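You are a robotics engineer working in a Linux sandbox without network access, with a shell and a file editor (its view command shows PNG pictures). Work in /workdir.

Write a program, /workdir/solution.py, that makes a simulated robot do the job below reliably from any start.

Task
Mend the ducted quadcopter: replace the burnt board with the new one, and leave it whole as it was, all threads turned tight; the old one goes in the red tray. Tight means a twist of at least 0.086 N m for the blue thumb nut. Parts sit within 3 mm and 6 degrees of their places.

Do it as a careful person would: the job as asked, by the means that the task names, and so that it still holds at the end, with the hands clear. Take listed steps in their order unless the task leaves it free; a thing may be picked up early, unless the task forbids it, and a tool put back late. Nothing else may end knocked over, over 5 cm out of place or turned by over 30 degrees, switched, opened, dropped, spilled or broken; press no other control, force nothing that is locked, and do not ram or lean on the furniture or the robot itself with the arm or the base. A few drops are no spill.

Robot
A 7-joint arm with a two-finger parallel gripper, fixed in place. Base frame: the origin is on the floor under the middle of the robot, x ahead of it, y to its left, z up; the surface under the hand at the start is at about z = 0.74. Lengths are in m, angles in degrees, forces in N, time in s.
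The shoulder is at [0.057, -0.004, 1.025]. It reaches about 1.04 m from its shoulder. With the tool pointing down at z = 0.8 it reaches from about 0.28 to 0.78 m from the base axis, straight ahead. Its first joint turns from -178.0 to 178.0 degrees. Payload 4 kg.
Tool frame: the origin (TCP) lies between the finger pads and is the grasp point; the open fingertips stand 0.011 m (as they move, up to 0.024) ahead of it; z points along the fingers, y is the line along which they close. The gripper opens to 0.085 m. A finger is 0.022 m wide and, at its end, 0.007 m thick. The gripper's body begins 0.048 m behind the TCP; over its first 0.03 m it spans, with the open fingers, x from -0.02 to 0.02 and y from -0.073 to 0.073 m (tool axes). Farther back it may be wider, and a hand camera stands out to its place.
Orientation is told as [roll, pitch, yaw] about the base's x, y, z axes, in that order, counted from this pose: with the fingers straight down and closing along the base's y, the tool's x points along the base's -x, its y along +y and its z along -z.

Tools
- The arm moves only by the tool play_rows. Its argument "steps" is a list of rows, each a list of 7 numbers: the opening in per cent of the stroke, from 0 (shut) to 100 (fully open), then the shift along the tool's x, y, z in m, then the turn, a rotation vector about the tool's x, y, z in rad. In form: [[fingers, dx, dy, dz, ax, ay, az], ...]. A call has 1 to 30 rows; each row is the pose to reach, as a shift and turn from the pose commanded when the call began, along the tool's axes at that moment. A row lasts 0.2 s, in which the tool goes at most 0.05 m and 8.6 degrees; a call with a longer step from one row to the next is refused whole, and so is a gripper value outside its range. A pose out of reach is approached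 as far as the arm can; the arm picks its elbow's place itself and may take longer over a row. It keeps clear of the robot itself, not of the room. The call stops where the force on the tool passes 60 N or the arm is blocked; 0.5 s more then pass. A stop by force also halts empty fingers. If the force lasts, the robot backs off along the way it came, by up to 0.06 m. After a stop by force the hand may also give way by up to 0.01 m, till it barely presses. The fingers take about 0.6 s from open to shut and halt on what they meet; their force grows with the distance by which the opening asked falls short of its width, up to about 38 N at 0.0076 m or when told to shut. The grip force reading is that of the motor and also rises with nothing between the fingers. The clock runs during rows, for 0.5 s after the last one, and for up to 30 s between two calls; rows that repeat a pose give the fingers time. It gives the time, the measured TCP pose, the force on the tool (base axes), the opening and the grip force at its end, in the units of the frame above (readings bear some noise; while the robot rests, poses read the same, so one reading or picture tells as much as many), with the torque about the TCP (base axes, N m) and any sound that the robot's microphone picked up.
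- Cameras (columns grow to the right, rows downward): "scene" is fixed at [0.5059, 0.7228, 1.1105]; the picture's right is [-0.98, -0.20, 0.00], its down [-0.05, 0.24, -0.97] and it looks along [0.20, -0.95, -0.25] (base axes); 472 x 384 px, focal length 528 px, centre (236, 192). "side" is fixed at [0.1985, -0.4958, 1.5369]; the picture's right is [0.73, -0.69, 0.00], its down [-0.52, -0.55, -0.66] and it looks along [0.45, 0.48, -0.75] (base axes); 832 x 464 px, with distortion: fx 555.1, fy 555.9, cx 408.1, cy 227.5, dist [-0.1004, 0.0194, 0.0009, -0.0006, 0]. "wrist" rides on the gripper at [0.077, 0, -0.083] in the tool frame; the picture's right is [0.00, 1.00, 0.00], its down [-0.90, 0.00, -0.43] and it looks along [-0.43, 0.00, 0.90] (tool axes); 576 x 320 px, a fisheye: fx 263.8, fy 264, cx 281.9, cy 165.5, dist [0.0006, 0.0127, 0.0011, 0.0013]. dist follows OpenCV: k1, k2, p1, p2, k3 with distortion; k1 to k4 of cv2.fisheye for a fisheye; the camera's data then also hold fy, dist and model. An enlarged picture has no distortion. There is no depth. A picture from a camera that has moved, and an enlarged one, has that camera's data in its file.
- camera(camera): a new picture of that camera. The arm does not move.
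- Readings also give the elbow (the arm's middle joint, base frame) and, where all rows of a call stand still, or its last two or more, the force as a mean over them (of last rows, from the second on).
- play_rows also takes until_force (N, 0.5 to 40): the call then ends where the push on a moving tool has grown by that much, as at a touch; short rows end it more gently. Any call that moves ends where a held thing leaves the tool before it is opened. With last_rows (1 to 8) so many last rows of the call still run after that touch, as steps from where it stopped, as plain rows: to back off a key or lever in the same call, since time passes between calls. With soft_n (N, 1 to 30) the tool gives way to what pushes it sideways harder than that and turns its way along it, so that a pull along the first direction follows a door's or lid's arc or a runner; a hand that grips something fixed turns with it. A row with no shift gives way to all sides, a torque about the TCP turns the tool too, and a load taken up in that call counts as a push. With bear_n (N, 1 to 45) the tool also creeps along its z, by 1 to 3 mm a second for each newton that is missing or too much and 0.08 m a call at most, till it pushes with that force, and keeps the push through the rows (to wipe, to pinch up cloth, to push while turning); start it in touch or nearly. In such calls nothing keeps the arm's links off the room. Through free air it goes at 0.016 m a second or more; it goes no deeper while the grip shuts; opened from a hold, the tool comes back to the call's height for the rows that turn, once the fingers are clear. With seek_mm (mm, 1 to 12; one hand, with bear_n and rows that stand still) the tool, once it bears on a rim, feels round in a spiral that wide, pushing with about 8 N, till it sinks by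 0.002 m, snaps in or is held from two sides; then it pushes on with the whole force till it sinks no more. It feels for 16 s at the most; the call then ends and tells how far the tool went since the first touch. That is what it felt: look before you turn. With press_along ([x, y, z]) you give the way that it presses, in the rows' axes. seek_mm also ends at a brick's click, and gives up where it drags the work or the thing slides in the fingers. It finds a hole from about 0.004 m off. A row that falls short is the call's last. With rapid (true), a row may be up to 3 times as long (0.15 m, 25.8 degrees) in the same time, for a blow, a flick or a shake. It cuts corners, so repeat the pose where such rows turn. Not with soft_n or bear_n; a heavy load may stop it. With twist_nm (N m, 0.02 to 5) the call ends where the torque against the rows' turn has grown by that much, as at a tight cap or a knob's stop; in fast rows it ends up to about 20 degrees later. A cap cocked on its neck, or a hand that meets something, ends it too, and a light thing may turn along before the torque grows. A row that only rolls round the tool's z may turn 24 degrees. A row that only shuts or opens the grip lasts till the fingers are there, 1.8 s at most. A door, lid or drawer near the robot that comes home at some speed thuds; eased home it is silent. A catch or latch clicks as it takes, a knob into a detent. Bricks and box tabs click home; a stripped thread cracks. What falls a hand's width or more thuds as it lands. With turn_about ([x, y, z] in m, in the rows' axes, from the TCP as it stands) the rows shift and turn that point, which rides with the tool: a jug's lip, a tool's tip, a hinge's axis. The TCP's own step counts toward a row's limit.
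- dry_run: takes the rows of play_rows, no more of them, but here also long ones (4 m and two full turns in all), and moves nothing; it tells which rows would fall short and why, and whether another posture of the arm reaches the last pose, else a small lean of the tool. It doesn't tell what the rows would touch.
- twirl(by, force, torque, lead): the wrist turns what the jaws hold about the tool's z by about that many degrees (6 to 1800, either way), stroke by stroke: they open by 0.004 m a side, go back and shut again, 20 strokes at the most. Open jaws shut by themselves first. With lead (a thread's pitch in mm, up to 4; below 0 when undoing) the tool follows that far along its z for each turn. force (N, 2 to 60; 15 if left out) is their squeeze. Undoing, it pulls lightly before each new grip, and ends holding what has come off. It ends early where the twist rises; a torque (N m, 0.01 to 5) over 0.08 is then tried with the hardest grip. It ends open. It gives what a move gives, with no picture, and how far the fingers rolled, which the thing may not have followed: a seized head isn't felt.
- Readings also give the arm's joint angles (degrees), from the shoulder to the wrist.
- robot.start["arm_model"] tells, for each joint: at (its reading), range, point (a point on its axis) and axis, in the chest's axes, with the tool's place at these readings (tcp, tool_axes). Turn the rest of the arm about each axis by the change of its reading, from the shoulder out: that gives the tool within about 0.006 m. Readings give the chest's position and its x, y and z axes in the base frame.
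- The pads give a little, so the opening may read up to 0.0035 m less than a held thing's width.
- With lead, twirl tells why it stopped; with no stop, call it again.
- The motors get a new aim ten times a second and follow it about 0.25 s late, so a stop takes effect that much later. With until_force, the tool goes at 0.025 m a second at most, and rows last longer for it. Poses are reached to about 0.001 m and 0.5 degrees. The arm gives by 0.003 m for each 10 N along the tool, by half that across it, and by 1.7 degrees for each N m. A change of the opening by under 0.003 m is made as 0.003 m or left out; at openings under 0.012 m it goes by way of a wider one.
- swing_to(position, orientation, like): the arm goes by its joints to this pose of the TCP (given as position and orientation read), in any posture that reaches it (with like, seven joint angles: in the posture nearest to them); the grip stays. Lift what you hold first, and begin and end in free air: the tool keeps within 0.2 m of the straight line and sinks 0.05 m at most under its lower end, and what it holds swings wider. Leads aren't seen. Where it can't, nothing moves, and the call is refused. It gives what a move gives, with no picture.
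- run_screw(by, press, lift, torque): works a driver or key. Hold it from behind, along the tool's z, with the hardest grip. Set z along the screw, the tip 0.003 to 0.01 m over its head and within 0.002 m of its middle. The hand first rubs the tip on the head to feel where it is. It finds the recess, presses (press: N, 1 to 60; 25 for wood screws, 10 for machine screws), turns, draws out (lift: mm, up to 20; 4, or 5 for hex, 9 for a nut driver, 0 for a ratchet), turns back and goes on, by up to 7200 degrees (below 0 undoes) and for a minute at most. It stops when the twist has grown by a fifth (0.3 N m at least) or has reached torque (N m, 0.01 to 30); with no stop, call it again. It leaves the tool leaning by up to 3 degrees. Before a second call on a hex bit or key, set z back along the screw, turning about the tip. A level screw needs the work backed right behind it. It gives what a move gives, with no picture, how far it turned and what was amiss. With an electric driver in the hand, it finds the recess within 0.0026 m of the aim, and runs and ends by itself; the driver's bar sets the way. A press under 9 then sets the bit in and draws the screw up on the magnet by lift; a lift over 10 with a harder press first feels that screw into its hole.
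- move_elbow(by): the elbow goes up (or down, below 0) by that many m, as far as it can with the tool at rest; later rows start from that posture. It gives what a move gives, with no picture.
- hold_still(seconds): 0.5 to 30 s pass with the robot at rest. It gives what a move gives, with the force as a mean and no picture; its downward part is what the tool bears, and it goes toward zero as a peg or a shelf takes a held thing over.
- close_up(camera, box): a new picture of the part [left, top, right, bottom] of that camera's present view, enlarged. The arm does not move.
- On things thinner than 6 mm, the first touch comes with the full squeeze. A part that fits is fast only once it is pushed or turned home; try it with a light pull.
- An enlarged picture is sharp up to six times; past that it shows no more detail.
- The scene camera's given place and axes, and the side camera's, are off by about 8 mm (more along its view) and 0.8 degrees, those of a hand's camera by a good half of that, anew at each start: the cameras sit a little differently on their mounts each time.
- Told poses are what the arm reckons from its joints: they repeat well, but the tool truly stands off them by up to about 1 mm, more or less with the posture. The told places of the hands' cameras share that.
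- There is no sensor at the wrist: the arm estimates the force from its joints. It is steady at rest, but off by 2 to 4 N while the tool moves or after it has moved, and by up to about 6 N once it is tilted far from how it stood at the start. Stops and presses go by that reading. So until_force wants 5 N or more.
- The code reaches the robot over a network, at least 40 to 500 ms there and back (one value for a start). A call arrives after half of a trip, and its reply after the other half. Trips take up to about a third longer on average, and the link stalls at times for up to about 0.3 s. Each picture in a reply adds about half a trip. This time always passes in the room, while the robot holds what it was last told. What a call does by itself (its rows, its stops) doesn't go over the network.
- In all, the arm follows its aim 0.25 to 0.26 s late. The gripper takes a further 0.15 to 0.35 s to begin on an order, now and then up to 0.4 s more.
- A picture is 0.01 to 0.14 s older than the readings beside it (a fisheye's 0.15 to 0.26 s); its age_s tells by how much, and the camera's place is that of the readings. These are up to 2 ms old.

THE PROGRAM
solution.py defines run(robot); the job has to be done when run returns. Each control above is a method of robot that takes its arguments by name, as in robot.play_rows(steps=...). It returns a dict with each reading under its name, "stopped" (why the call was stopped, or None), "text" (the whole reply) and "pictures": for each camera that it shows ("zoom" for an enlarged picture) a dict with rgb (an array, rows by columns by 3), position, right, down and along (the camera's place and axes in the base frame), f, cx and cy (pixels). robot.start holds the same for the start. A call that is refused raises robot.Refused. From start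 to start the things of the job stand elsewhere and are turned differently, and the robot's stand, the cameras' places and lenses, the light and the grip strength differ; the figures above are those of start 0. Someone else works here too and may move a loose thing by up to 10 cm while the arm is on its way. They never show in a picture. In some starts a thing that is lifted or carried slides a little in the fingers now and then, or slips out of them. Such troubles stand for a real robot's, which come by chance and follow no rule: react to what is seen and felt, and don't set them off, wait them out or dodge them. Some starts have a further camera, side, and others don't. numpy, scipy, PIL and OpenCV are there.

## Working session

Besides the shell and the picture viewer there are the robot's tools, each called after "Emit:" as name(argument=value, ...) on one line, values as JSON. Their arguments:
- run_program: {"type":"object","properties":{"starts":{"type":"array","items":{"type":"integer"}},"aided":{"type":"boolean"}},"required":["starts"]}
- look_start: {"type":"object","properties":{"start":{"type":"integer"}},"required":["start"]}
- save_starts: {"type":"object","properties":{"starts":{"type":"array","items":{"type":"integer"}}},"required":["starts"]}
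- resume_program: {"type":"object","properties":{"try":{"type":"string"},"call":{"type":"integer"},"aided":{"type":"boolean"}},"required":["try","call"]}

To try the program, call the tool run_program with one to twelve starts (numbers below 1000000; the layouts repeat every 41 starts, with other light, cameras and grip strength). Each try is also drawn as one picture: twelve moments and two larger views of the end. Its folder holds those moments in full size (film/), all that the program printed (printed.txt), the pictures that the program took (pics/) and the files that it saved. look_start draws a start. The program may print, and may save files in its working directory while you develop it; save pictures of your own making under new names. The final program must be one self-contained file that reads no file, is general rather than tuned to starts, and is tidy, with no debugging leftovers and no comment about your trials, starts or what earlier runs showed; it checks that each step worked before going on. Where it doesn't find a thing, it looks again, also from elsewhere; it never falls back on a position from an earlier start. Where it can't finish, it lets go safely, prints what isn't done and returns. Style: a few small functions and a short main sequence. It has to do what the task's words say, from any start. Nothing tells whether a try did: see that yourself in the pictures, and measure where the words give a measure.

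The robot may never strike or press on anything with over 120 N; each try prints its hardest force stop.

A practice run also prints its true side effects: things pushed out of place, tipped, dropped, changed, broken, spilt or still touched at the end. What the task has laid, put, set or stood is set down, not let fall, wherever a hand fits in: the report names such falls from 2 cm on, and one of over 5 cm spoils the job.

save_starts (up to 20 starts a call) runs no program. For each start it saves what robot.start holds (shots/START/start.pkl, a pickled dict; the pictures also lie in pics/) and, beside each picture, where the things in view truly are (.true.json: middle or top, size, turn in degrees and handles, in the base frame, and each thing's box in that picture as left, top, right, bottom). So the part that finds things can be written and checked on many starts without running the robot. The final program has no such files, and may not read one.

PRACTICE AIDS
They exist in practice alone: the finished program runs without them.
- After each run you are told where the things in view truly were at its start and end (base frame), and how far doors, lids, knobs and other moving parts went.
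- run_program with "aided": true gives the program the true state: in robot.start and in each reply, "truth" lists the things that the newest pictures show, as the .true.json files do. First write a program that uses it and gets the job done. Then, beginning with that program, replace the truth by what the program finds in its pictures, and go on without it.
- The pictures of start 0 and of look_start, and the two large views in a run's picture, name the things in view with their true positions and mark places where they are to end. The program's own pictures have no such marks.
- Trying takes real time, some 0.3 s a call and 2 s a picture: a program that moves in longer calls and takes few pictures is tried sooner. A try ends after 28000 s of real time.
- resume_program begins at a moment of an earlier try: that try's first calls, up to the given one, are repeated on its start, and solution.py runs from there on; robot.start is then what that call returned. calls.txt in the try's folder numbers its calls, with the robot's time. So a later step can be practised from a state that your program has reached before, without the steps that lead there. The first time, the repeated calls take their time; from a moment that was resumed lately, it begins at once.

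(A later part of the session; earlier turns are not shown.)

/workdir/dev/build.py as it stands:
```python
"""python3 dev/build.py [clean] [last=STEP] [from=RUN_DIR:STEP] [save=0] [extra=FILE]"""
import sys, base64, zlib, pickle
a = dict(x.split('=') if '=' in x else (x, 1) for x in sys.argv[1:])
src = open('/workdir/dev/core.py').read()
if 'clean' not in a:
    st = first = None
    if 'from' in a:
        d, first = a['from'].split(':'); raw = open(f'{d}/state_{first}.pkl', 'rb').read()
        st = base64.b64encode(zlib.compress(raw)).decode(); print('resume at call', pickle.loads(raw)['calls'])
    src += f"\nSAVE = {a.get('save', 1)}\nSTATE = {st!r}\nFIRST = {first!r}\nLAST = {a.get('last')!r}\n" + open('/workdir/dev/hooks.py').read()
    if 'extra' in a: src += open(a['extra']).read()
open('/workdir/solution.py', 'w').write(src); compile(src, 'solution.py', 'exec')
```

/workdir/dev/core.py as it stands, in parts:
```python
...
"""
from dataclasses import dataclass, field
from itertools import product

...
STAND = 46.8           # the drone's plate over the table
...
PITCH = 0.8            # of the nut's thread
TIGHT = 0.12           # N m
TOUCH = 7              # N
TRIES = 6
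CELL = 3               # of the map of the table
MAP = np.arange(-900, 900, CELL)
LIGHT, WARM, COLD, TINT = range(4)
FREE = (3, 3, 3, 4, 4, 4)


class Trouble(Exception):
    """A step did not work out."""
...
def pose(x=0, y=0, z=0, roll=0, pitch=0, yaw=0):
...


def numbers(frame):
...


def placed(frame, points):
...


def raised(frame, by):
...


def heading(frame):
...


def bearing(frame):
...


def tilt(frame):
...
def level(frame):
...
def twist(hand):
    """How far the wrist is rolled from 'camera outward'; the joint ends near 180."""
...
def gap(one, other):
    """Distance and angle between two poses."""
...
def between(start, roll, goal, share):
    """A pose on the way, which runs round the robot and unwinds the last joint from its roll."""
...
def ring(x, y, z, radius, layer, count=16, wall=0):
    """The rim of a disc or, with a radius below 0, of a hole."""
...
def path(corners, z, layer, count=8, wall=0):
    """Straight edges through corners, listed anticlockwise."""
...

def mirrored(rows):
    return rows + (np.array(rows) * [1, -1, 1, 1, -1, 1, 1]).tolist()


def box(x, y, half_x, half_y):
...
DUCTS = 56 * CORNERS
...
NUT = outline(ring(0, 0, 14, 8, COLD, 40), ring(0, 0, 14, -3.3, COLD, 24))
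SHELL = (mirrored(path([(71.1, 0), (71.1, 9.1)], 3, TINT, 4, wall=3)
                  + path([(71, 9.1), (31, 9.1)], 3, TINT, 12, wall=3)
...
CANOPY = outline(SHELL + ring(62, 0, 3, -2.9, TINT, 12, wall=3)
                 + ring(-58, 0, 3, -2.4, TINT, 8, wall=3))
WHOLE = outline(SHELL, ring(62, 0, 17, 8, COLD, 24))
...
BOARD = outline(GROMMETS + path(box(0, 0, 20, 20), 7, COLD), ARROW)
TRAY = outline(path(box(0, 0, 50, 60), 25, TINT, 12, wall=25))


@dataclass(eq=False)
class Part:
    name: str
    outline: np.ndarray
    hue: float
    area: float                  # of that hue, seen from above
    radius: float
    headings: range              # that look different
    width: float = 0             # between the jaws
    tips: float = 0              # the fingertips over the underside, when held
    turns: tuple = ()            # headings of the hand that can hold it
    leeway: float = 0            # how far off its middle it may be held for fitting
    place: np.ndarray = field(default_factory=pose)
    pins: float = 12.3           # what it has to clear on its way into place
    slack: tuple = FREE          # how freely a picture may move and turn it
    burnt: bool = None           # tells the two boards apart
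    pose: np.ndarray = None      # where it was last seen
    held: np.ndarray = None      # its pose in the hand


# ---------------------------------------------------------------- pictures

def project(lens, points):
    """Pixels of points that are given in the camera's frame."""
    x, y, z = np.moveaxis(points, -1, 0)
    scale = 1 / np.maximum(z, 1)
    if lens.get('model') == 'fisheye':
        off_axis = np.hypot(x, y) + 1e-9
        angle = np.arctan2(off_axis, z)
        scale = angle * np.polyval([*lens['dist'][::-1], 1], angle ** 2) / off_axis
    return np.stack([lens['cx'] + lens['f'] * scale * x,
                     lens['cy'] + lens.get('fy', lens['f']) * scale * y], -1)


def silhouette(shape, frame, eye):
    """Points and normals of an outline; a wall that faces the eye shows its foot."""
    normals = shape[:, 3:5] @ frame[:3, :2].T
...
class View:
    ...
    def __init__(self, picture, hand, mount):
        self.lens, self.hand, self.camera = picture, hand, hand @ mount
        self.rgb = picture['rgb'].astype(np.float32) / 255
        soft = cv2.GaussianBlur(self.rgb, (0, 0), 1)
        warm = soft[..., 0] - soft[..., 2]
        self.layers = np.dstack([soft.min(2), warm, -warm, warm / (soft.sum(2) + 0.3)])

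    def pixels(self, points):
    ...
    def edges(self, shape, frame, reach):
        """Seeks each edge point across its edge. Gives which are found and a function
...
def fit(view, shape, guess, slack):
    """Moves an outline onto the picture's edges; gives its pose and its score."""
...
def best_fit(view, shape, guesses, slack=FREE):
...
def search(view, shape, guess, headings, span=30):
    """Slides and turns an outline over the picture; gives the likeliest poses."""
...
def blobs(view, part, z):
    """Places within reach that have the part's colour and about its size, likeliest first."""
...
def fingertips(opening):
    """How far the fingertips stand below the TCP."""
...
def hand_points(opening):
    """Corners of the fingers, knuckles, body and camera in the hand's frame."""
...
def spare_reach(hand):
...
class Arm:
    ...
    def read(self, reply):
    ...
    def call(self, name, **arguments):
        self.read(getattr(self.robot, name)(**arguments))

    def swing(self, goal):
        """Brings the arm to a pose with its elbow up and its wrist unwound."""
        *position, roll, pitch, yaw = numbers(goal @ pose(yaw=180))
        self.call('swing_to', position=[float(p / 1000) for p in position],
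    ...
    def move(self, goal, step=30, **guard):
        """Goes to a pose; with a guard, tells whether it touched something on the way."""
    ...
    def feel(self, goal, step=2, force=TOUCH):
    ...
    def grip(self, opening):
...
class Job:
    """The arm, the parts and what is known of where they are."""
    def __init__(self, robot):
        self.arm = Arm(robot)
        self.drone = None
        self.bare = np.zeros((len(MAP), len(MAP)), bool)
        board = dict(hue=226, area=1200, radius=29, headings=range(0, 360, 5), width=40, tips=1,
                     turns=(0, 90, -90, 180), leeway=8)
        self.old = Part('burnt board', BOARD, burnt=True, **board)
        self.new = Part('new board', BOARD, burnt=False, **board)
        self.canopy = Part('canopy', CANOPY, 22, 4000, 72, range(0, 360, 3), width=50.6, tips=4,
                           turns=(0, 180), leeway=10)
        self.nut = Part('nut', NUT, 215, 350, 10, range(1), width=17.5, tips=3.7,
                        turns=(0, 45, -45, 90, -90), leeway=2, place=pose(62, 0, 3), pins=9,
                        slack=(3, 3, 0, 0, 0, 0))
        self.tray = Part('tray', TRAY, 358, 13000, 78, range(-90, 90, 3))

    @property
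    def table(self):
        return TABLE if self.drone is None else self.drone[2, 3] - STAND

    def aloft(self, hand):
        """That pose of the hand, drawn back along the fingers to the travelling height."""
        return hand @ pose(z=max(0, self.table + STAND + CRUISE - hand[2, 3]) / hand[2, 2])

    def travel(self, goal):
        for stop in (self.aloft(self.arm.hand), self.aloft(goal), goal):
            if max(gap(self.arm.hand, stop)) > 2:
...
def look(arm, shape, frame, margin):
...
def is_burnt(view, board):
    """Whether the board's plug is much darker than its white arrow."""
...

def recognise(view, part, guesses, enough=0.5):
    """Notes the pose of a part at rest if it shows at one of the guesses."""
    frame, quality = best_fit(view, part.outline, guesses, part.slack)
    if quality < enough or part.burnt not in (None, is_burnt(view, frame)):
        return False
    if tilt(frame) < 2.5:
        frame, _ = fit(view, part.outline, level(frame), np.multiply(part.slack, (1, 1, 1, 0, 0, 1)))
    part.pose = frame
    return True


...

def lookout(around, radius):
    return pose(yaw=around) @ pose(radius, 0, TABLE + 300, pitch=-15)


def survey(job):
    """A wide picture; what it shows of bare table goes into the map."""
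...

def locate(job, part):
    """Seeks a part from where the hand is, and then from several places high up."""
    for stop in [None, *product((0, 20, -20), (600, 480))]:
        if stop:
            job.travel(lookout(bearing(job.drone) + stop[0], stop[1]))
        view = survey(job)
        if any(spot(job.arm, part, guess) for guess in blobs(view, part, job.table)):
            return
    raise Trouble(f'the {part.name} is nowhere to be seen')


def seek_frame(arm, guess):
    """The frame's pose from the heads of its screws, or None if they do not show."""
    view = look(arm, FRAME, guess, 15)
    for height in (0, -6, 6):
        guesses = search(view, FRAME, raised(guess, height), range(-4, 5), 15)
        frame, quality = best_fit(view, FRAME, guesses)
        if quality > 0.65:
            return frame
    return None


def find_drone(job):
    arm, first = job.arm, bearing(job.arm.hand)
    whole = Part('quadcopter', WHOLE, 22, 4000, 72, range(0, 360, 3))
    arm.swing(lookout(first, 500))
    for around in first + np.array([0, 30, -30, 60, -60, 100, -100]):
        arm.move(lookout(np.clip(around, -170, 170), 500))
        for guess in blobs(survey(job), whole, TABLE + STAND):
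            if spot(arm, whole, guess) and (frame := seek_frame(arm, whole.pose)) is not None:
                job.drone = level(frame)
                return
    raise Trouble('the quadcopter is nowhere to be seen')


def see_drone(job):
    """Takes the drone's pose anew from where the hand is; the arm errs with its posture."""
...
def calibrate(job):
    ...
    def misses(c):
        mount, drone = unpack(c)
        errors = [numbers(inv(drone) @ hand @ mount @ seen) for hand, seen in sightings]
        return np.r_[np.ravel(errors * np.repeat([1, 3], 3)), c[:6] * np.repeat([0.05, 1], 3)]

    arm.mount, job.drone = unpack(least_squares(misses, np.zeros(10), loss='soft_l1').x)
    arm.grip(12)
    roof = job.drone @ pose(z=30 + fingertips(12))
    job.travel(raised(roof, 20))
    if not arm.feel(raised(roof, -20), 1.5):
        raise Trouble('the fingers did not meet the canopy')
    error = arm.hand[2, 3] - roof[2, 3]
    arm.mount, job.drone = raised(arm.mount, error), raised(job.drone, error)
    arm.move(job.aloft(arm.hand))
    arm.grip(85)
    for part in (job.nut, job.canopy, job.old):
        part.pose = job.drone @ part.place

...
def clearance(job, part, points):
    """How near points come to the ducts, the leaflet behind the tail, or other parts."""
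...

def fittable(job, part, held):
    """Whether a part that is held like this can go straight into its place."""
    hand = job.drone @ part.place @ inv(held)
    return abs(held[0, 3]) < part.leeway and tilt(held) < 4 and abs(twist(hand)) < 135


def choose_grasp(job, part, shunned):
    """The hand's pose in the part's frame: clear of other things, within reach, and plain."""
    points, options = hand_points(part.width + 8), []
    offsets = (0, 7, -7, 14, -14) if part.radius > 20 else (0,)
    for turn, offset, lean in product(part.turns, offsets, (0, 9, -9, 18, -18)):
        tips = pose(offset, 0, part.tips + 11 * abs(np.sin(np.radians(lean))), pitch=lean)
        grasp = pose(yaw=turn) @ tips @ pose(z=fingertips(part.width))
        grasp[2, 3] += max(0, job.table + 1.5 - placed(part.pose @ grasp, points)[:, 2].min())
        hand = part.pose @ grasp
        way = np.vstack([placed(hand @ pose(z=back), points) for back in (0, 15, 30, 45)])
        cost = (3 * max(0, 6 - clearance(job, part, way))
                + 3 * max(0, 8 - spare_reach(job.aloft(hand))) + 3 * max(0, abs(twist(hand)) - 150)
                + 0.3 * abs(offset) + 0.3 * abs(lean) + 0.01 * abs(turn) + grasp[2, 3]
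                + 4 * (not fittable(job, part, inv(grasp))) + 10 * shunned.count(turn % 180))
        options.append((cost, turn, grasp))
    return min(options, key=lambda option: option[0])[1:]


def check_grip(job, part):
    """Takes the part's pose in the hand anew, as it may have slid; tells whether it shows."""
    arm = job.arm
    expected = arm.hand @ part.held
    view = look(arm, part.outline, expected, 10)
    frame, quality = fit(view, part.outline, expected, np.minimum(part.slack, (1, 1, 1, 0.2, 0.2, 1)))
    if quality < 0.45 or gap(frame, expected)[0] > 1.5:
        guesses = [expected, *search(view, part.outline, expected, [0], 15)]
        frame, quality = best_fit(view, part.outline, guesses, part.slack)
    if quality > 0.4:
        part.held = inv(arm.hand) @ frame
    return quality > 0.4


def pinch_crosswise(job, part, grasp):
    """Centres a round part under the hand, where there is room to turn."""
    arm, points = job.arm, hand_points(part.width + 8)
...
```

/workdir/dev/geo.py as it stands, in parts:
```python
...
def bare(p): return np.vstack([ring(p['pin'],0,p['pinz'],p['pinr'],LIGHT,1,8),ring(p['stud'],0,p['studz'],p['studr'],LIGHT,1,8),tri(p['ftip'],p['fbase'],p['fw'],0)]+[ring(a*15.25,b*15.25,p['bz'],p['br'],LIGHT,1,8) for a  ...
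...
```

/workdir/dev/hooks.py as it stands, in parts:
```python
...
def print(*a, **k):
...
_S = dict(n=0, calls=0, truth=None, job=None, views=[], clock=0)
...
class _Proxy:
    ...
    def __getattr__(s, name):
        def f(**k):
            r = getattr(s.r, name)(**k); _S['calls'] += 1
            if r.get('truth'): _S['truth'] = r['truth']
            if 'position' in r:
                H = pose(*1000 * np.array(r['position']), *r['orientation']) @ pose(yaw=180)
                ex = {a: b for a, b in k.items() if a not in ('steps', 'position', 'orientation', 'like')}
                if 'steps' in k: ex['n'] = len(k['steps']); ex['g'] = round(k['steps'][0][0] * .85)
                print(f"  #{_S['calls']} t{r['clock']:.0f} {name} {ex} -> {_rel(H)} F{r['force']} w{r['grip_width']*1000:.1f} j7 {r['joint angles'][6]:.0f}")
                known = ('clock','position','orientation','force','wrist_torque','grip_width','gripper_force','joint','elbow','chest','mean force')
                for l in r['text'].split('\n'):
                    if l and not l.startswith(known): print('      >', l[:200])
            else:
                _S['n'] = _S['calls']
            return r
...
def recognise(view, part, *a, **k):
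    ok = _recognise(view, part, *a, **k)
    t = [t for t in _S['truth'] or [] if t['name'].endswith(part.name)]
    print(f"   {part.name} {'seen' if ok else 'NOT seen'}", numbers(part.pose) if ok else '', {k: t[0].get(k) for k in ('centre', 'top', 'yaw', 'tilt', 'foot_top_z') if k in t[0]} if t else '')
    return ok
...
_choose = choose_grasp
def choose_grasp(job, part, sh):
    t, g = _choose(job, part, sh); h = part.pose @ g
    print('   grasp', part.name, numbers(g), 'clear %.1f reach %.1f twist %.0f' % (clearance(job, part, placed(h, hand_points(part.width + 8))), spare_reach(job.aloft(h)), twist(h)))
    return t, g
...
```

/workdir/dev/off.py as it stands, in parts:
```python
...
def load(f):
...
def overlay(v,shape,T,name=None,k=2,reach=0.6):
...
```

```bash
cd /workdir; cp dev/core.py dev/core_v1.py; python3 - <<'E'
import re
s=open('dev/core.py').read()
def rep(a,b,n=1):
    global s
    assert s.count(a)==n,(s.count(a),a); s=s.replace(a,b)
def cut(start,end,new):
    global s
    i=s.index(start); j=s.index(end,i) if end else len(s); s=s[:i]+new+s[j:]

rep("from dataclasses import dataclass, field\n","from contextlib import suppress\nfrom dataclasses import dataclass, field\n")
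rep("TIGHT = 0.12           # N m\n","TIGHT = 0.15           # N m\n")
rep("TRIES = 6\n","TRIES = 8\n")
rep("LIGHT, WARM, COLD, TINT = range(4)\nFREE = (3, 3, 3, 4, 4, 4)\n",
    "LIGHT, WARM, COLD, RED, BLUE = range(5)\nFREE, LEVEL, FLAT = (3, 3, 3, 4, 4, 4), (3, 3, 3, 0, 0, 4), (3, 3, 0, 0, 0, 4)\n")
s=s.replace('TINT','RED')
rep("def mirrored(rows):",'''def end_on(x, radius, sines, outward):
    """Points on the rim of an upright disc that faces along x, as on a nut on its side."""
    halves = radius * np.sqrt(1 - np.square(sines))
    return [[x, radius * sine, 8.7 + half, outward, 0, BLUE, 2 * half]
            for sine, half in zip(sines, halves)]


def mirrored(rows):''')
rep("SHELL = (mirrored(",'''NUT_ON_SIDE = outline(mirrored(end_on(5, 8.3, np.linspace(0.1, 0.7, 6), 1)),
                      mirrored(path([(4.5, 8.5), (-4.5, 8.5)], 11, BLUE, 8, wall=4.6)),
                      mirrored(end_on(-9, 5, np.linspace(0.1, 0.7, 4), -1)
                               + end_on(-5, 8.3, np.linspace(0.72, 0.88, 3), -1)))
NUT_ON_HEAD = outline(ring(0, 0, 10, 8.6, BLUE, 40, wall=9.5), ring(0, 0, 14, -2.3, COLD, 24))
SHELL = (mirrored(''')
rep("box(0, 0, 50, 60), 25","box(0, 0, 49, 59), 25")
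cut("@dataclass(eq=False)\nclass Part:","# ---------------------------------------------------------------- pictures",'''@dataclass(eq=False)
class Rest:
    """One way for a part to lie."""
    outline: np.ndarray
    headings: range = range(1)   # that look different
    turns: tuple = ()            # headings of the hand that can hold it
    slack: tuple = FREE          # how freely a picture may move and turn it


@dataclass(eq=False)
class Part:
    name: str
    rests: list                  # upright first
    hue: float
    area: float                  # of that hue, seen from above
    radius: float
    width: float = 0             # between the jaws
    tips: float = 1              # the fingertips over the underside, when held
    leeway: float = 0            # how far off its middle it may be held for fitting
    place: np.ndarray = field(default_factory=pose)
    pins: float = 12.3           # what it has to clear on its way into place
    burnt: bool = None           # tells the two boards apart
    pose: np.ndarray = None      # where it was last seen
    held: np.ndarray = None      # its pose in the hand
    fallen: int = 0              # which of its rests it has

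    @property
    def rest(self):
        return self.rests[self.fallen]

    @property
    def outline(self):
        return self.rest.outline


''')
rep('''        self.layers = np.dstack([soft.min(2), warm, -warm, warm / (soft.sum(2) + 0.3)])
''','''        red = warm / (soft.sum(2) + 0.3)
        self.layers = np.dstack([soft.min(2), warm, -warm, red, -red])
''')
rep("if part.outline[:, 5].max() < RED else","if 180 < part.hue < 300 else")
rep('''        self.read(getattr(self.robot, name)(**arguments))
''','''        try:
            self.read(getattr(self.robot, name)(**arguments))
        except self.robot.Refused as refusal:
            raise Trouble(refusal) from refusal
''')
cut("        board = dict(hue=226","\n    @property\n    def table",'''        board = [Rest(BOARD, range(0, 360, 5), (0, 90, -90, 180))]
        canopy = [Rest(CANOPY, range(0, 360, 3), (0, 180))]
        nut = [Rest(NUT, turns=(0, 45, -45, 90, -90)),
               Rest(NUT_ON_SIDE, range(0, 360, 10), (0, 180), LEVEL),
               Rest(NUT_ON_HEAD, turns=(0, 45, -45, 90, -90), slack=LEVEL)]
        self.old = Part('burnt board', board, 226, 1200, 29, width=40, burnt=True)
        self.new = Part('new board', board, 226, 1200, 29, width=40, leeway=8, burnt=False)
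        self.canopy = Part('canopy', canopy, 22, 4000, 72, width=50.6, tips=4, leeway=10)
        self.nut = Part('nut', nut, 215, 350, 10, width=17.5, tips=1.5, leeway=8,
                        place=pose(62, 0, 3), pins=9)
        self.tray = Part('tray', [Rest(TRAY, range(-90, 90, 3), slack=FLAT)], 358, 13000, 78)
''')
cut("def recognise(view","def lookout(",'''def recognise(view, part, guesses, enough):
    """Notes how a part lies if it shows at one of the guesses, which are given by rest."""
    fits = {fallen: best_fit(view, part.rests[fallen].outline, frames, part.rests[fallen].slack)
            for fallen, frames in guesses.items()}
    fallen, (frame, quality) = max(fits.items(), key=lambda item: item[1][1])
    if quality < enough or part.burnt not in (None, is_burnt(view, frame)):
        return False
    part.fallen = fallen
    if tilt(frame) < 2.5:
        frame, _ = fit(view, part.outline, level(frame), np.minimum(part.rest.slack, LEVEL))
    part.pose = frame
    return True


def spot(arm, part, guess):
    """Looks for the part round a rough place, however it lies."""
    view = look(arm, part.outline[:1] * 0, guess, part.radius + 25)
    guesses = [search(view, rest.outline, guess, rest.headings) for rest in part.rests]
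    return recognise(view, part, dict(enumerate(guesses)), 0.55)


def see(arm, part):
    """Looks whether the part is still about where it was, and takes its pose anew."""
    view = look(arm, part.outline, part.pose, 8)
    return recognise(view, part, {part.fallen: [part.pose]}, 0.45)


''')
cut("def locate(job, part):","def seek_frame",'''def whereabouts(job, part, view):
    """Where the part may lie: on the table, or at some height on the drone."""
    yield from blobs(view, part, job.table)
    for height in (STAND, STAND - 25, STAND + 25) if part.width else ():
        for guess in blobs(view, part, job.table + height):
            if norm((guess - job.drone)[:2, 3]) < 125:
                yield guess


def locate(job, part):
    """Seeks a part from where the hand is, and then from several places high up."""
    for stop in [None, *product((0, 20, -20), (600, 480)), (0, 380), (45, 480), (-45, 480)]:
        if stop:
            job.travel(lookout(bearing(job.drone) + stop[0], stop[1]))
        if any(spot(job.arm, part, guess) for guess in whereabouts(job, part, survey(job))):
            return
    raise Trouble(f'the {part.name} is nowhere to be seen')


''')
rep('''Part('quadcopter', WHOLE, 22, 4000, 72, range(0, 360, 3))
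    arm.swing(lookout(first, 500))
''','''Part('quadcopter', [Rest(WHOLE, range(0, 360, 3))], 22, 4000, 72)
    with suppress(Trouble):
        arm.swing(lookout(first, 500))
''')
rep('''    job.travel(raised(roof, 20))
    if not arm.feel(raised(roof, -20), 1.5):''','''    job.travel(raised(roof, 30))
    if not arm.feel(raised(roof, -30), 1.5):''')
cut("def fittable(",None,'''def fittable(job, part, held):
    """Whether a part that is held like this can go straight into its place."""
    hand = job.drone @ part.place @ inv(held)
    tips = placed(inv(held), np.array([0, 0, -fingertips(part.width)]))
    return (not part.fallen and abs(tips[:2]).max() < part.leeway and tilt(held) < 11
            and abs(twist(hand)) < 135 and (tilt(held) < 2 or spare_reach(job.aloft(hand)) > 8))


def grasps(part):
    """Ways to hold a part: the hand's heading on it, offset along it and lean."""
    offsets = (0, 7, -7, 14, -14) if part.radius > 20 else (0,)
    return product(part.rest.turns, offsets, (0, 9, -9, 18, -18))


def choose_grasp(job, part, ways, shunned):
    """The hand's pose in the part's frame: clear of other things, within reach, and plain."""
    points, options = hand_points(part.width + 8), []
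    for turn, offset, lean in ways:
        tips = pose(offset, 0, part.tips + 11 * abs(np.sin(np.radians(lean))), pitch=lean)
        grasp = pose(yaw=turn) @ tips @ pose(z=fingertips(part.width))
        grasp[2, 3] += max(0, job.table + 1.5 - placed(part.pose @ grasp, points)[:, 2].min())
        hand = part.pose @ grasp
        way = np.vstack([placed(hand @ pose(z=back), points) for back in (0, 15, 30, 45)])
        reach = min(spare_reach(job.aloft(hand)), spare_reach(raised(hand, 50)))
        cost = (3 * max(0, 6 - clearance(job, part, way))
                + 3 * max(0, 8 - reach) + 3 * max(0, abs(twist(hand)) - 150)
                + 0.3 * abs(offset) + 0.3 * abs(lean) + 0.01 * abs(turn) + grasp[2, 3]
                + 4 * (not fittable(job, part, inv(grasp))) + 10 * shunned.count(turn % 180))
        options.append((cost, turn, grasp))
    return min(options, key=lambda option: option[0])[1:]


def check_grip(job, part):
    """Takes the part's pose in the hand anew, as it may have slid; tells whether it shows."""
    arm, slack = job.arm, part.rest.slack
    expected = arm.hand @ part.held
    view = look(arm, part.outline, expected, 10)
    frame, quality = fit(view, part.outline, expected, np.minimum(slack, (1, 1, 1, 0.2, 0.2, 1)))
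    if quality < 0.45 or gap(frame, expected)[0] > 1.5:
        guesses = [expected, *search(view, part.outline, expected, [0], 15)]
        frame, quality = best_fit(view, part.outline, guesses, slack)
    if quality > 0.4:
        part.held = inv(arm.hand) @ frame
    return quality > 0.4


def pinch_crosswise(job, part, grasp):
    """Centres a round part under the hand, where there is room to turn."""
    arm, points = job.arm, hand_points(part.width + 8)
    way = [part.pose @ grasp @ pose(yaw=yaw) for yaw in
           np.linspace(0, -np.copysign(90, twist(arm.hand)), 5)]
    if tilt(way[0]) > 4 or min(clearance(job, part, placed(hand, points)) for hand in way) < 3:
        return
    arm.feel(way[-1])
    arm.grip(0)
    aside = (inv(arm.hand) @ part.pose)[1, 3]
    part.pose[:3, 3] -= aside * arm.hand[:3, 1]
    arm.grip(part.width + 8)
    arm.feel(part.pose @ grasp)


def lift(job, part):
    """Raises the gripped part off its pins, or out from under the ducts and up past them."""
    arm = job.arm
    points = placed(inv(job.drone) @ arm.hand @ part.held, part.outline[:, :3])
    for duct in DUCTS if points[:, 2].max() < -10 else ():
        away = points[:, :2] - duct
        if (short := 52 - norm(away, axis=1).min()) > 0:
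            shift = job.drone[:3, :2] @ away.mean(0) * short / norm(away.mean(0))
            arm.feel(pose(*shift) @ raised(arm.hand, 2))
    arm.move(raised(arm.hand, max(16, 10 - points[:, 2].min())), 4)


def pick_up(job, part, ways=None):
    arm, shunned = job.arm, []
    for _ in range(TRIES):
        turn, grasp = choose_grasp(job, part, ways or grasps(part), shunned)
        job.travel(job.aloft(part.pose @ grasp))
        arm.grip(part.width + 8)
        if not see(arm, part):
            locate(job, part)
            ways = None
            continue
        arm.feel(part.pose @ grasp @ pose(z=29 + 3 * (part is job.canopy)), 5)
        if not see(arm, part):
            continue
        arm.feel(part.pose @ grasp @ pose(z=12), 5)
        arm.feel(part.pose @ grasp)
        if gap(arm.hand, part.pose @ grasp)[0] > 3:
            shunned.append(turn % 180)
            continue
        if part.outline is NUT:
            pinch_crosswise(job, part, grasp)
        arm.grip(0)
        if abs(arm.width - part.width) < 2.5:
            arm.holding, part.held = True, inv(arm.hand) @ part.pose
            lift(job, part)
            check_grip(job, part)
            return
        arm.grip(part.width + 12)
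    raise Trouble(f'the {part.name} cannot be gripped')


def release(job, part):
    job.arm.grip(part.width + 8)
    part.pose, part.held = job.arm.hand @ part.held, None
    job.arm.move(job.aloft(job.arm.hand), 15)


def over(part, spot):
    """The hand's pose that stands the held part on a spot; the spot's heading is the hand's."""
    return spot @ pose(yaw=heading(part.held)) @ inv(part.held)


def set_down(job, part, spot):
    """Lowers the part till it stands and lets go; keeps hold if something is in the way."""
    job.travel(job.aloft(over(part, spot)))
    job.arm.feel(raised(over(part, spot), 12), 5)
    check_grip(job, part)
    job.arm.feel(raised(over(part, spot), -6), 1.5)
    if job.arm.hand[2, 3] - over(part, spot)[2, 3] > 5:
        return False
    release(job, part)
    part.pose = level(raised(part.pose, spot[2, 3] - part.pose[2, 3]))
    return True


def park(job, part, margin=25, across=False):
    """Stands the held part on bare table between the robot and the drone."""
    x, y = np.meshgrid(MAP, MAP, indexing='ij')
    room = CELL * cv2.distanceTransform(job.bare.astype(np.uint8), cv2.DIST_L2, 5)
    taken = [(job.drone, 125)] + [(other.pose, other.radius + 15) for other in
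                                  (job.tray, job.nut, job.canopy, job.new) if other is not part]
    nose = (job.drone @ pose(-150))[:3, 3]
    for _ in range(3):
        for frame, radius in taken:
            room = np.minimum(room, np.hypot(x - frame[0, 3], y - frame[1, 3]) - radius)
        cost = (np.hypot(x - nose[0], y - nose[1])
                + 20 * np.maximum(0, part.radius + margin - room)
                + 20 * np.maximum(0, abs(np.hypot(x, y) - 520) - 150))
        spot = pose(x.flat[cost.argmin()], y.flat[cost.argmin()], job.table)
        turn = 90 if across else -heading(part.held) / 2
        if set_down(job, part, spot @ pose(yaw=bearing(spot) + turn)):
            return
        taken.append((spot, part.radius + 30))
    raise Trouble(f'there is no room for the {part.name}')


def tip_up(job, nut):
    """Turns a fallen nut by a quarter turn: from its head onto its side, or from there upright.
    It is picked up with the hand leaning one way and let go with the hand leaning the other."""
    arm = job.arm
    turn = 0 if nut.outline is NUT_ON_SIDE else -heading(nut.held)
    park(job, nut, 90, across=True)
    pick_up(job, nut, [(turn, 0 if nut.outline is NUT_ON_SIDE else -4, 30)])
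    if tilt(nut.held) < 25:
        return park(job, nut)
    tips = pose(z=-fingertips(nut.width))
    arm.move(arm.hand @ tips @ pose(pitch=-80) @ inv(tips))
    above = (arm.hand @ tips)[2, 3] - job.table
    arm.feel(raised(arm.hand, 18 - above), 5)
    arm.feel(raised(arm.hand, -16), 1)
    stand = pose(*(arm.hand @ tips)[:2, 3], job.table, yaw=heading(arm.hand))
    release(job, nut)
    nut.pose, nut.fallen = stand, nut.fallen - 1
    job.travel(lookout(bearing(stand), 420))
    locate(job, nut)


def in_tray(job, part):
    """Whether the part shows in the tray, from over the tray."""
    if not (see(job.arm, job.tray) and see(job.arm, part)):
        return False
    return abs((inv(job.tray.pose) @ part.pose)[:3, 3]).max() < 25


def lay_in_tray(job, part):
    for _ in range(3):
        job.travel(job.aloft(over(part, job.tray.pose)))
        if not see(job.arm, job.tray):
            locate(job, job.tray)
        elif set_down(job, part, raised(job.tray.pose, 3)) and in_tray(job, part):
            return
        elif part.held is None:
            break
    raise Trouble(f'the {part.name} is not in the tray')


# ---------------------------------------------------------------- taking apart and fitting

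def insert(job, part, depth):
    """Lines the held part up with its place and lowers it to that height over it."""
    arm = job.arm

    def goal(height):
        return raised(job.drone @ part.place @ inv(part.held), height)

    job.travel(job.aloft(goal(0)))
    for _ in range(3):
        arm.move(goal(part.pins + 7), 8)
        if not (check_grip(job, part) and fittable(job, part, part.held)):
            break
        see_drone(job)
        arm.move(goal(part.pins + 2), 2)
        arm.feel(goal(depth - 2), 1)
        if arm.hand[2, 3] < goal(depth + 2)[2, 3]:
            return
    raise Trouble(f'the {part.name} does not go into its place')


def in_place(job, part, depth=0):
    """Whether the part shows in its place, or at most that far above it."""
    see_drone(job)
    home = job.drone @ part.place
    if not see(job.arm, part):
        return False
    x, y, z, *angles = numbers(inv(home) @ part.pose)
    skew = tilt(part.pose) / 2 if part is job.nut else norm(angles)
    return np.hypot(x, y) < 2 and -2.5 < z < depth + 2.5 and skew < 4


def take_for_fitting(job, part):
    for _ in range(TRIES):
        pick_up(job, part)
        if fittable(job, part, part.held):
            return
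        (tip_up if part.fallen else park)(job, part)
    raise Trouble(f'the {part.name} cannot be held for fitting')


def fit_part(job, part, depth=0):
    take_for_fitting(job, part)
    insert(job, part, depth)
    release(job, part)
    job.travel(job.aloft(job.drone @ part.place))
    if not in_place(job, part, depth):
        raise Trouble(f'the {part.name} does not sit in its place')


def on_stud(job):
    return gap(job.nut.pose, job.drone @ job.nut.place)[0] < 10


def reach_for_nut(job, depth=0):
    """Brings the open fingers round the nut on its stud."""
    arm, nut = job.arm, job.nut
    grasp = nut.place @ pose(z=depth + 3.7 + fingertips(nut.width))
    job.travel(job.aloft(job.drone @ grasp))
    arm.grip(nut.width + 10)
    arm.feel(job.drone @ grasp @ pose(z=16), 5)
    see_drone(job)
    arm.feel(job.drone @ grasp)


def turn_nut(job, way, sign, limits):
    """Twirls with one limit after the other, till the reply holds the sign that is waited for."""
    for limit in limits:
        job.arm.call('twirl', by=1440 * way, lead=PITCH * way, **limit)
        if sign in job.arm.stopped:
            return
    raise Trouble('the nut does not follow its thread')


def remove_nut(job):
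    arm, nut = job.arm, job.nut
    if on_stud(job):
        reach_for_nut(job)
        turn_nut(job, -1, 'come off', [dict(force=35)] * 5)
        arm.grip(0)
        arm.holding, nut.held = True, pose(z=-5.7 - fingertips(nut.width))
        arm.move(raised(arm.hand, 16), 3)
        check_grip(job, nut)
    else:
        pick_up(job, nut)
    park(job, nut)


def remove_canopy(job):
    pick_up(job, job.canopy)
    park(job, job.canopy)


def remove_old_board(job):
    pick_up(job, job.old)
    if tilt(job.old.held) > 11:
        park(job, job.old)
        pick_up(job, job.old)
    lay_in_tray(job, job.old)


def fit_new_board(job):
    fit_part(job, job.new)


def fit_canopy(job):
    fit_part(job, job.canopy)


def tighten_nut(job):
    arm, nut = job.arm, job.nut
    if not on_stud(job):
        fit_part(job, nut, 5.5)
    reach_for_nut(job, 4)
    for count in (4, 2):
        limits = [dict(force=25, torque=torque) for torque in [TIGHT] * count + [0.75 * TIGHT]]
        turn_nut(job, 1, 'torque asked for', limits)
    arm.move(job.aloft(arm.hand), 15)
    job.travel(job.aloft(job.drone @ nut.place))
    nut.pose = job.drone @ nut.place
    if not in_place(job, nut):
        remove_nut(job)
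        raise Trouble('the nut did not run down to the canopy')


def let_go(job):
    """Sets down whatever is held and brings the hand clear."""
    arm = job.arm
    for part in (job.nut, job.canopy, job.old, job.new):
        if part.held is not None and arm.holding:
            park(job, part)
        elif part.held is not None:
            part.pose, part.held = level(arm.hand @ part.held), None
            part.pose[2, 3] = job.table
    arm.grip(min(85, arm.width + 8))
    arm.move(job.aloft(arm.hand))


def persist(job, step):
    """Does a step, and does it again after a mishap."""
    for attempt in range(TRIES):
        try:
            if attempt:
                let_go(job)
            return step(job)
        except Trouble as trouble:
            print(f'{step.__name__}: {trouble}')
    raise Trouble('too many mishaps')


STEPS = [get_bearings, remove_nut, remove_canopy, remove_old_board,
         fit_new_board, fit_canopy, tighten_nut]


def run(robot):
    job, to_do = Job(robot), list(STEPS)
    with suppress(Trouble):
        while to_do:
            persist(job, to_do[0])
            to_do.pop(0)
    with suppress(Trouble):
        persist(job, let_go)
        job.arm.move(raised(job.arm.hand, 80) if to_do else lookout(bearing(job.drone), 500))
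    if to_do:
        print('Not done:', ', '.join(step.__name__ for step in to_do))
    else:
        print('The quadcopter is mended.')
''')
open('dev/core.py','w').write(s)

h=open('dev/hooks.py').read()
h=h.replace("def choose_grasp(job, part, sh):\n    t, g = _choose(job, part, sh)","def choose_grasp(job, part, ways, sh):\n    t, g = _choose(job, part, ways, sh)")
h=h.replace("w{r['grip_width']*1000:.1f} j7","w{r['grip_width']*1000:.1f} g{r['gripper_force']:.0f} j7")
h=h.replace("""{'seen' if ok else 'NOT seen'}", numbers""","""{'seen' if ok else 'NOT seen'} rest{part.fallen}", numbers""")
open('dev/hooks.py','w').write(h)
E
python3 - <<'E'
import sys; sys.path.insert(0,'/workdir/dev')
from off import *
import time
job=Job(FakeRobot); ims=[]
for n in (178,179,183,186,187,188,191,192,195,200):
    v=load(f'/workdir/runs/014_start7/v{n}.pkl')
    # rough place: centre ray on table
    z=v.drone[2,3]-STAND; h,w=v.rgb.shape[:2]; d=v.camera[:3,:3]@np.array([(w/2-v.lens['cx'])/v.lens['f'],(h/2-v.lens['cy'])/v.lens['f'],1]); p=v.camera[:3,3]+d*(z-v.camera[2,3])/d[2]
    g=pose(*p,yaw=bearing(pose(*p))); t=time.time()
    r=[best_fit(v,R.outline,search(v,R.outline,g,R.headings),R.slack) for R in job.nut.rests]
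    print(n,[round(q,2) for _,q in r],numbers(r[1][0]),round(z,1),'%.1fs'%(time.time()-t))
    if n in(183,186,192,195,200):
        im=overlay(v,NUT_ON_SIDE,r[1][0]); h,w=im.shape[:2]; s=min(h,w)//5
        ims.append(cv2.resize(im[h//2-s:h//2+s,w//2-s:w//2+s],(300,300)))
Image.fromarray(np.hstack(ims)).save('/workdir/pics/lying.png')
E
```

```text
178 [np.float64(0.25), np.float64(0.25), np.float64(0.12)] [ 552.55 -217.15  738.85    0.      0.      2.72] 739.2 0.2s
179 [np.float64(0.2), np.float64(0.38), np.float64(0.3)] [818.2  218.14 738.33   0.     0.   109.6 ] 739.2 0.2s
183 [np.float64(0.4), np.float64(0.43), np.float64(0.08)] [ 470.65   74.5   738.64    0.      0.   -132.08] 739.2 0.2s
186 [np.float64(0.25), np.float64(0.58), np.float64(0.21)] [ 472.02   72.9   737.16    0.      0.   -138.71] 739.2 0.2s
187 [np.float64(0.21), np.float64(0.42), np.float64(0.42)] [827.07 177.65 740.23   0.     0.   -58.52] 739.2 0.2s
188 [np.float64(0.4), np.float64(0.25), np.float64(0.28)] [ 554.35 -219.62  740.81    0.      0.      0.4 ] 739.2 0.3s
191 [np.float64(0.4), np.float64(0.36), np.float64(0.25)] [ 555.21 -220.92  738.5     0.      0.    179.88] 739.2 0.2s
192 [np.float64(0.54), np.float64(0.71), np.float64(0.46)] [473.38  75.87 739.31   0.     0.    81.18] 739.2 0.2s
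195 [np.float64(0.3), np.float64(0.64), np.float64(0.17)] [469.75  78.92 736.06   0.     0.    83.27] 739.2 0.2s
200 [np.float64(0.29), np.float64(0.57), np.float64(0.04)] [471.43  78.4  735.36   0.     0.    82.02] 739.2 0.2s
```

View /workdir/pics/lying.png

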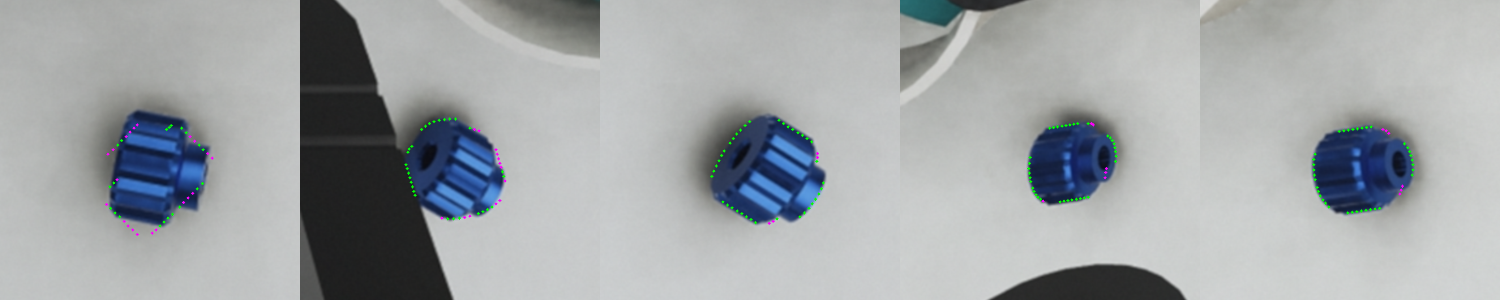

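```bash
cd /workdir; python3 - <<'E'
import sys; sys.path.insert(0,'/workdir/dev')
from off import *
vs=[]
for f in sorted(glob.glob('runs/014_start7/v*.pkl')):
    n=int(f[-7:-4])
    if 180<n<215:
        v=load(f)
        if 'model' in v.lens and v.lens['model']=='fisheye': continue
        p=v.pixels(np.array([[472,76,748.]]))[0]; h,w=v.rgb.shape[:2]
        if abs(p[0]-w/2)<w/4 and abs(p[1]-h/2)<h/4: vs.append((n,v))
print([n for n,_ in vs])
G=pose(472.5,76,739.3,yaw=82)
ims=[]
for n,v in vs[:8]:
    T,q=fit(v,NUT_ON_SIDE,G,FLAT); found,m=v.edges(NUT_ON_SIDE,T,1.2); r=np.full(len(found),np.nan); r[found]=m(T)
    S=NUT_ON_SIDE
    print(n,round(q,2),numbers(T),'eye',placed(inv(T),v.camera[:3,3]).round(),[np.round(np.nanmean(r[k]),2) for k in (S[:,0]==5,S[:,7]==1,S[:,0]==-9,S[:,0]==-5)])
    c=[numbers(x)[[0,1,5]] for x in search(v,S,pose(472,76,739.3),range(0,360,10))]; print('   ',np.round(c).tolist())
    im=overlay(v,S,T,k=4); p=v.pixels(T[None,:3,3]+[0,0,9])[0]*4; s=int(norm(np.diff(v.pixels(np.array([[472,60,748.],[472,92,748.]])),axis=0))*2)
    ims.append(cv2.resize(im[int(p[1])-s:int(p[1])+s,int(p[0])-s:int(p[0])+s],(350,350),interpolation=cv2.INTER_AREA))
Image.fromarray(np.hstack(ims[:4])).save('/workdir/pics/lying.png')
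E
```

```text
[183, 186, 192, 195, 200, 214]
183 0.21 [472.79  75.75 739.3    0.     0.    81.82] eye [-36. -67. 398.] [np.float64(0.01), np.float64(-0.01), np.float64(0.85), np.float64(0.95)]
    [[473.0, 76.0, 80.0], [473.0, 74.0, -70.0], [472.0, 75.0, 180.0], [471.0, 74.0, -130.0]]
186 0.57 [473.02  75.46 739.3    0.     0.    79.91] eye [204. -94. 398.] [np.float64(0.11), np.float64(0.15), np.float64(0.07), np.float64(0.82)]
    [[473.0, 75.0, 90.0], [473.0, 74.0, -140.0], [474.0, 74.0, 0.0], [474.0, 75.0, 50.0]]
192 0.71 [473.38  75.87 739.3    0.     0.    81.43] eye [136.   4. 398.] [np.float64(0.04), np.float64(-0.07), np.float64(0.08), np.float64(0.68)]
    [[473.0, 76.0, 80.0], [474.0, 74.0, -70.0], [472.0, 74.0, -130.0], [473.0, 73.0, -100.0]]
195 0.57 [471.    76.61 739.3    0.     0.    83.14] eye [-244. -186.  398.] [np.float64(0.11), np.float64(0.06), np.float64(0.41), np.float64(0.79)]
    [[471.0, 76.0, 80.0], [470.0, 76.0, 160.0], [471.0, 76.0, -40.0], [471.0, 77.0, 120.0]]
200 0.43 [471.8   75.95 739.3    0.     0.    82.73] eye [-222.  -68.  399.] [np.float64(0.04), np.float64(0.06), np.float64(0.39), np.float64(0.84)]
    [[472.0, 76.0, 80.0], [472.0, 75.0, -50.0], [472.0, 76.0, 50.0], [471.0, 76.0, 130.0]]
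214 0.14 [472.4   75.47 739.3    0.     0.    81.94] eye [-35. -66. 398.] [np.float64(0.01), np.float64(-0.01), np.float64(0.81), np.float64(0.88)]
    [[472.0, 76.0, 80.0], [473.0, 74.0, -60.0], [471.0, 74.0, -130.0], [471.0, 74.0, -170.0]]
```

View /workdir/pics/lying.png

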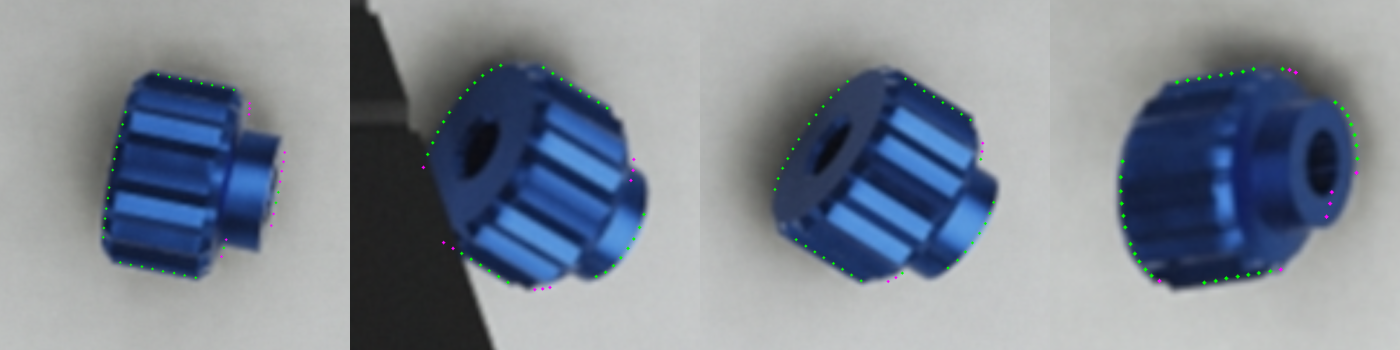

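```bash
cd /workdir; python3 - <<'E'
s=open('dev/core.py').read()
i=s.index("NUT_ON_SIDE = "); j=s.index("NUT_ON_HEAD = ")
s=s[:i]+'''NUT_ON_SIDE = outline(mirrored(end_on(5, 8.2, np.linspace(0.1, 0.7, 6), 1)),
                      mirrored(path([(4.5, 8.5), (-3.8, 8.5)], 11, BLUE, 8, wall=4.6)),
                      mirrored(end_on(-8.7, 5, np.linspace(0.1, 0.7, 4), -1)
                               + end_on(-4.2, 8.3, np.linspace(0.72, 0.88, 3), -1)))
'''+s[j:]
open('dev/core.py','w').write(s)
E
python3 - <<'E'
import sys; sys.path.insert(0,'/workdir/dev')
from off import *
job=Job(FakeRobot)
def mid(v):
    z=v.drone[2,3]-STAND; h,w=v.rgb.shape[:2]; d=v.camera[:3,:3]@np.array([(w/2-v.lens['cx'])/v.lens['f'],(h/2-v.lens['cy'])/v.lens['f'],1]); p=v.camera[:3,3]+d*(z-v.camera[2,3])/d[2]
    return pose(*p,yaw=bearing(pose(*p)))
for f in sorted(glob.glob('/workdir/runs/014_start7/v*.pkl')):
    n=int(f[-7:-4])
    if not 176<n<235: continue
    v=load(f)
    if v.lens.get('model')=='fisheye': continue
    g=mid(v); r=[best_fit(v,R.outline,search(v,R.outline,g,R.headings),R.slack) for R in job.nut.rests]
    print(n,'NUT' if norm(g[:2,3]-[472,76])<20 else '   ',[float(round(q,2)) for _,q in r],numbers(r[1][0])[[0,1,2,5]].round(1),end=' | ')
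E
cat > dev/x2.py <<'E'

# ---- drop injection: the jaws open in the middle of a carry
DROPS = DROP_LIST
_move = Arm.move
def _mv(s, goal, step=30, **guard):
    job = _S['job']
    for d in DROPS[:1]:
        part = getattr(job, d[0])
        if s.holding and part.held is not None and not guard and gap(s.hand, goal)[0] > 100:
            a, b = (inv(job.drone) @ s.hand)[:2, 3], (inv(job.drone) @ goal)[:2, 3]
            way = [between(s.hand, s.roll, goal, k) for k in np.linspace(0, 1, 201)]
            far = np.array([norm((inv(job.drone) @ w)[:2, 3] - d[1]) for w in way])
            if far.min() > 40: continue
            DROPS.pop(0)
            L = gap(s.hand, goal)[0]; k0 = far.argmin() / 200
            s.holding = False
            _move(s, between(s.hand, s.roll, goal, max(0, k0 - 25 / L)))
            start, rows = s.hand, []
            direction = (goal - s.hand)[:3, 3]; direction /= norm(direction)
            for k in range(1, 7):
                c = inv(start) @ pose(*direction * d[2] * k) @ start
                rows.append([(part.width + 30) / 0.85, *(c[:3, 3] / 1000 * [1, -1, -1]).tolist(), 0, 0, 0])
            s.call('play_rows', steps=rows)
            s.robot.hold_still(seconds=2)
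            t = [t for t in s.robot.camera(camera='side').get('truth') or [] if t['name'].endswith(part.name)]
            print(f'INJECTED drop of {part.name} near {d[1]}:', [(numbers(inv(job.drone) @ pose(*1000 * np.array(x['centre'])))[:3].round().tolist(), x['tilt']) for x in t])
            s.opening = 0; s.grip(0)
            raise Trouble('the part slipped out of the fingers')
    return _move(s, goal, step, **guard)
Arm.move = _mv
E
sed -i "s|    if 'extra' in a: src += open(a\['extra'\]).read()|    if 'extra' in a: src += open(a['extra']).read().replace('DROP_LIST', a.get('drops', '[]'))|" dev/build.py
python3 dev/build.py from=runs/014_start10:tighten_nut extra=dev/x2.py "drops=[('nut',(-120,0),25)]"
```

```text
178     [0.25, 0.21, 0.12] [ 552.3 -203.5  738.9  -57.2] | 179     [0.2, 0.31, 0.3] [817.8 217.6 739.1 106.9] | 182     [0.32, 0.31, 0.05] [ 553.4 -217.6  737.7 -179.5] | 183 NUT [0.4, 0.64, 0.08] [472.7  75.9 738.5  81.5] | 186 NUT [0.25, 0.92, 0.21] [473.2  75.5 739.5  82.6] | 187     [0.21, 0.33, 0.42] [827.8 177.6 738.9 -56.9] | 188     [0.4, 0.25, 0.28] [ 557.2 -216.5  739.9   85.2] | 191     [0.4, 0.36, 0.25] [ 555.1 -220.2  739.2 -179.9] | 192 NUT [0.54, 1.0, 0.46] [473.5  76.8 742.3  81.3] | 195 NUT [0.3, 0.79, 0.17] [470.7  77.1 738.6  80.9] | 196     [0.08, 0.43, 0.12] [ 552.3 -202.7  737.6 -177.1] | 199     [0.17, 0.36, 0.2] [ 556.  -200.5  738.4   91.6] | 200 NUT [0.29, 0.93, 0.04] [471.7  76.9 737.8  81.8] | 205     [0.08, 0.07, 0.0] [538.9  60.1 739.6  35.8] | 209     [0.29, 0.25, 0.1] [ 553.2 -203.6  738.8  -56.9] | 210     [0.15, 0.36, 0.3] [819.1 218.4 739.5 111.1] | 213     [0.32, 0.31, 0.08] [ 553.4 -218.   737.8 -179.5] | 214 NUT [0.38, 0.64, 0.08] [472.3  75.6 738.6  81.5] | 217 NUT [0.18, 1.0, 0.33] [472.9  75.  739.8  82.2] | 218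     [0.33, 0.33, 0.42] [827.7 176.8 738.8 -57.1] | 221     [0.0, 0.0, 0.0] [801.2 198.6 739.  -87.3] | 223     [0.25, 0.14, 0.15] [809.   68.4 739.1  -8.3] | 224     [0.22, 0.12, 0.08] [786.7 197.1 738.4  -2.6] | 227     [0.12, 0.31, 0.12] [ 552.8 -203.4  739.1  -57.6] | 228     [0.22, 0.5, 0.28] [831.2 217.7 739.3 104. ] | 231     [0.28, 0.31, 0.1] [ 553.  -216.9  738.  -179.7] | 232 NUT [0.42, 0.64, 0.08] [471.8  76.1 738.5  81.6] | resume at call 126
```

```bash
cd /workdir; python3 dev/build.py from=runs/014_start10:tighten_nut extra=dev/x2.py "drops=[('nut',(-130,0),25),('nut',(-110,0),35),('nut',(-90,0),25),('nut',(-70,0),25)]"
```

```text
resume at call 126
```

Emit:
resume_program(try="runs/014_start10", call=126, aided=true)

```text
start 10: the program ran to its end; ended at 1299 s after 506 calls; force stops 0; side effects: none; picture: runs/016_start10/film.png
truly, at the start (base frame, m): new board middle [0.576, 0.322, 0.744], turned 8.0 degrees; orange canopy middle [0.713, 0.085, 0.802], turned -90.0 degrees; blue thumb nut middle [0.772, 0.085, 0.797], turned -90.0 degrees; red tray top [0.67, -0.165, 0.743], turned -90.0 degrees; red tray middle [0.67, -0.165, 0.752], turned -90.0 degrees
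truly, at the end (base frame, m): orange canopy middle [0.713, 0.085, 0.802], turned -90.0 degrees; blue thumb nut middle [0.772, 0.085, 0.797], turned 26.0 degrees; burnt board middle [0.668, -0.165, 0.748], turned -90.0 degrees; red tray top [0.67, -0.165, 0.743], turned -90.0 degrees; red tray middle [0.67, -0.165, 0.752], turned -90.0 degrees; antistatic pad middle [0.66, 0.305, 0.744], turned -90.0 degrees
[#145] INJECTED drop of nut near (-130, 0): [([-118.0, 1.0, -39.0], 0)]
[#146] tighten_nut: the part slipped out of the fingers
[#174] INJECTED drop of nut near (-110, 0): [([-84.0, 0.0, 8.0], 0)]
[#175] tighten_nut: the part slipped out of the fingers
[#202] INJECTED drop of nut near (-90, 0): [([-202.0, -9.0, -37.0], 54)]
[#203] tighten_nut: the part slipped out of the fingers
[#335] tighten_nut: the nut cannot be gripped
[#376] tighten_nut: the nut cannot be gripped
[#536] INJECTED drop of nut near (-70, 0): [([-113.0, -11.0, -38.0], 90)]
[#537] tighten_nut: the part slipped out of the fingers
[#632] The quadcopter is mended.
```

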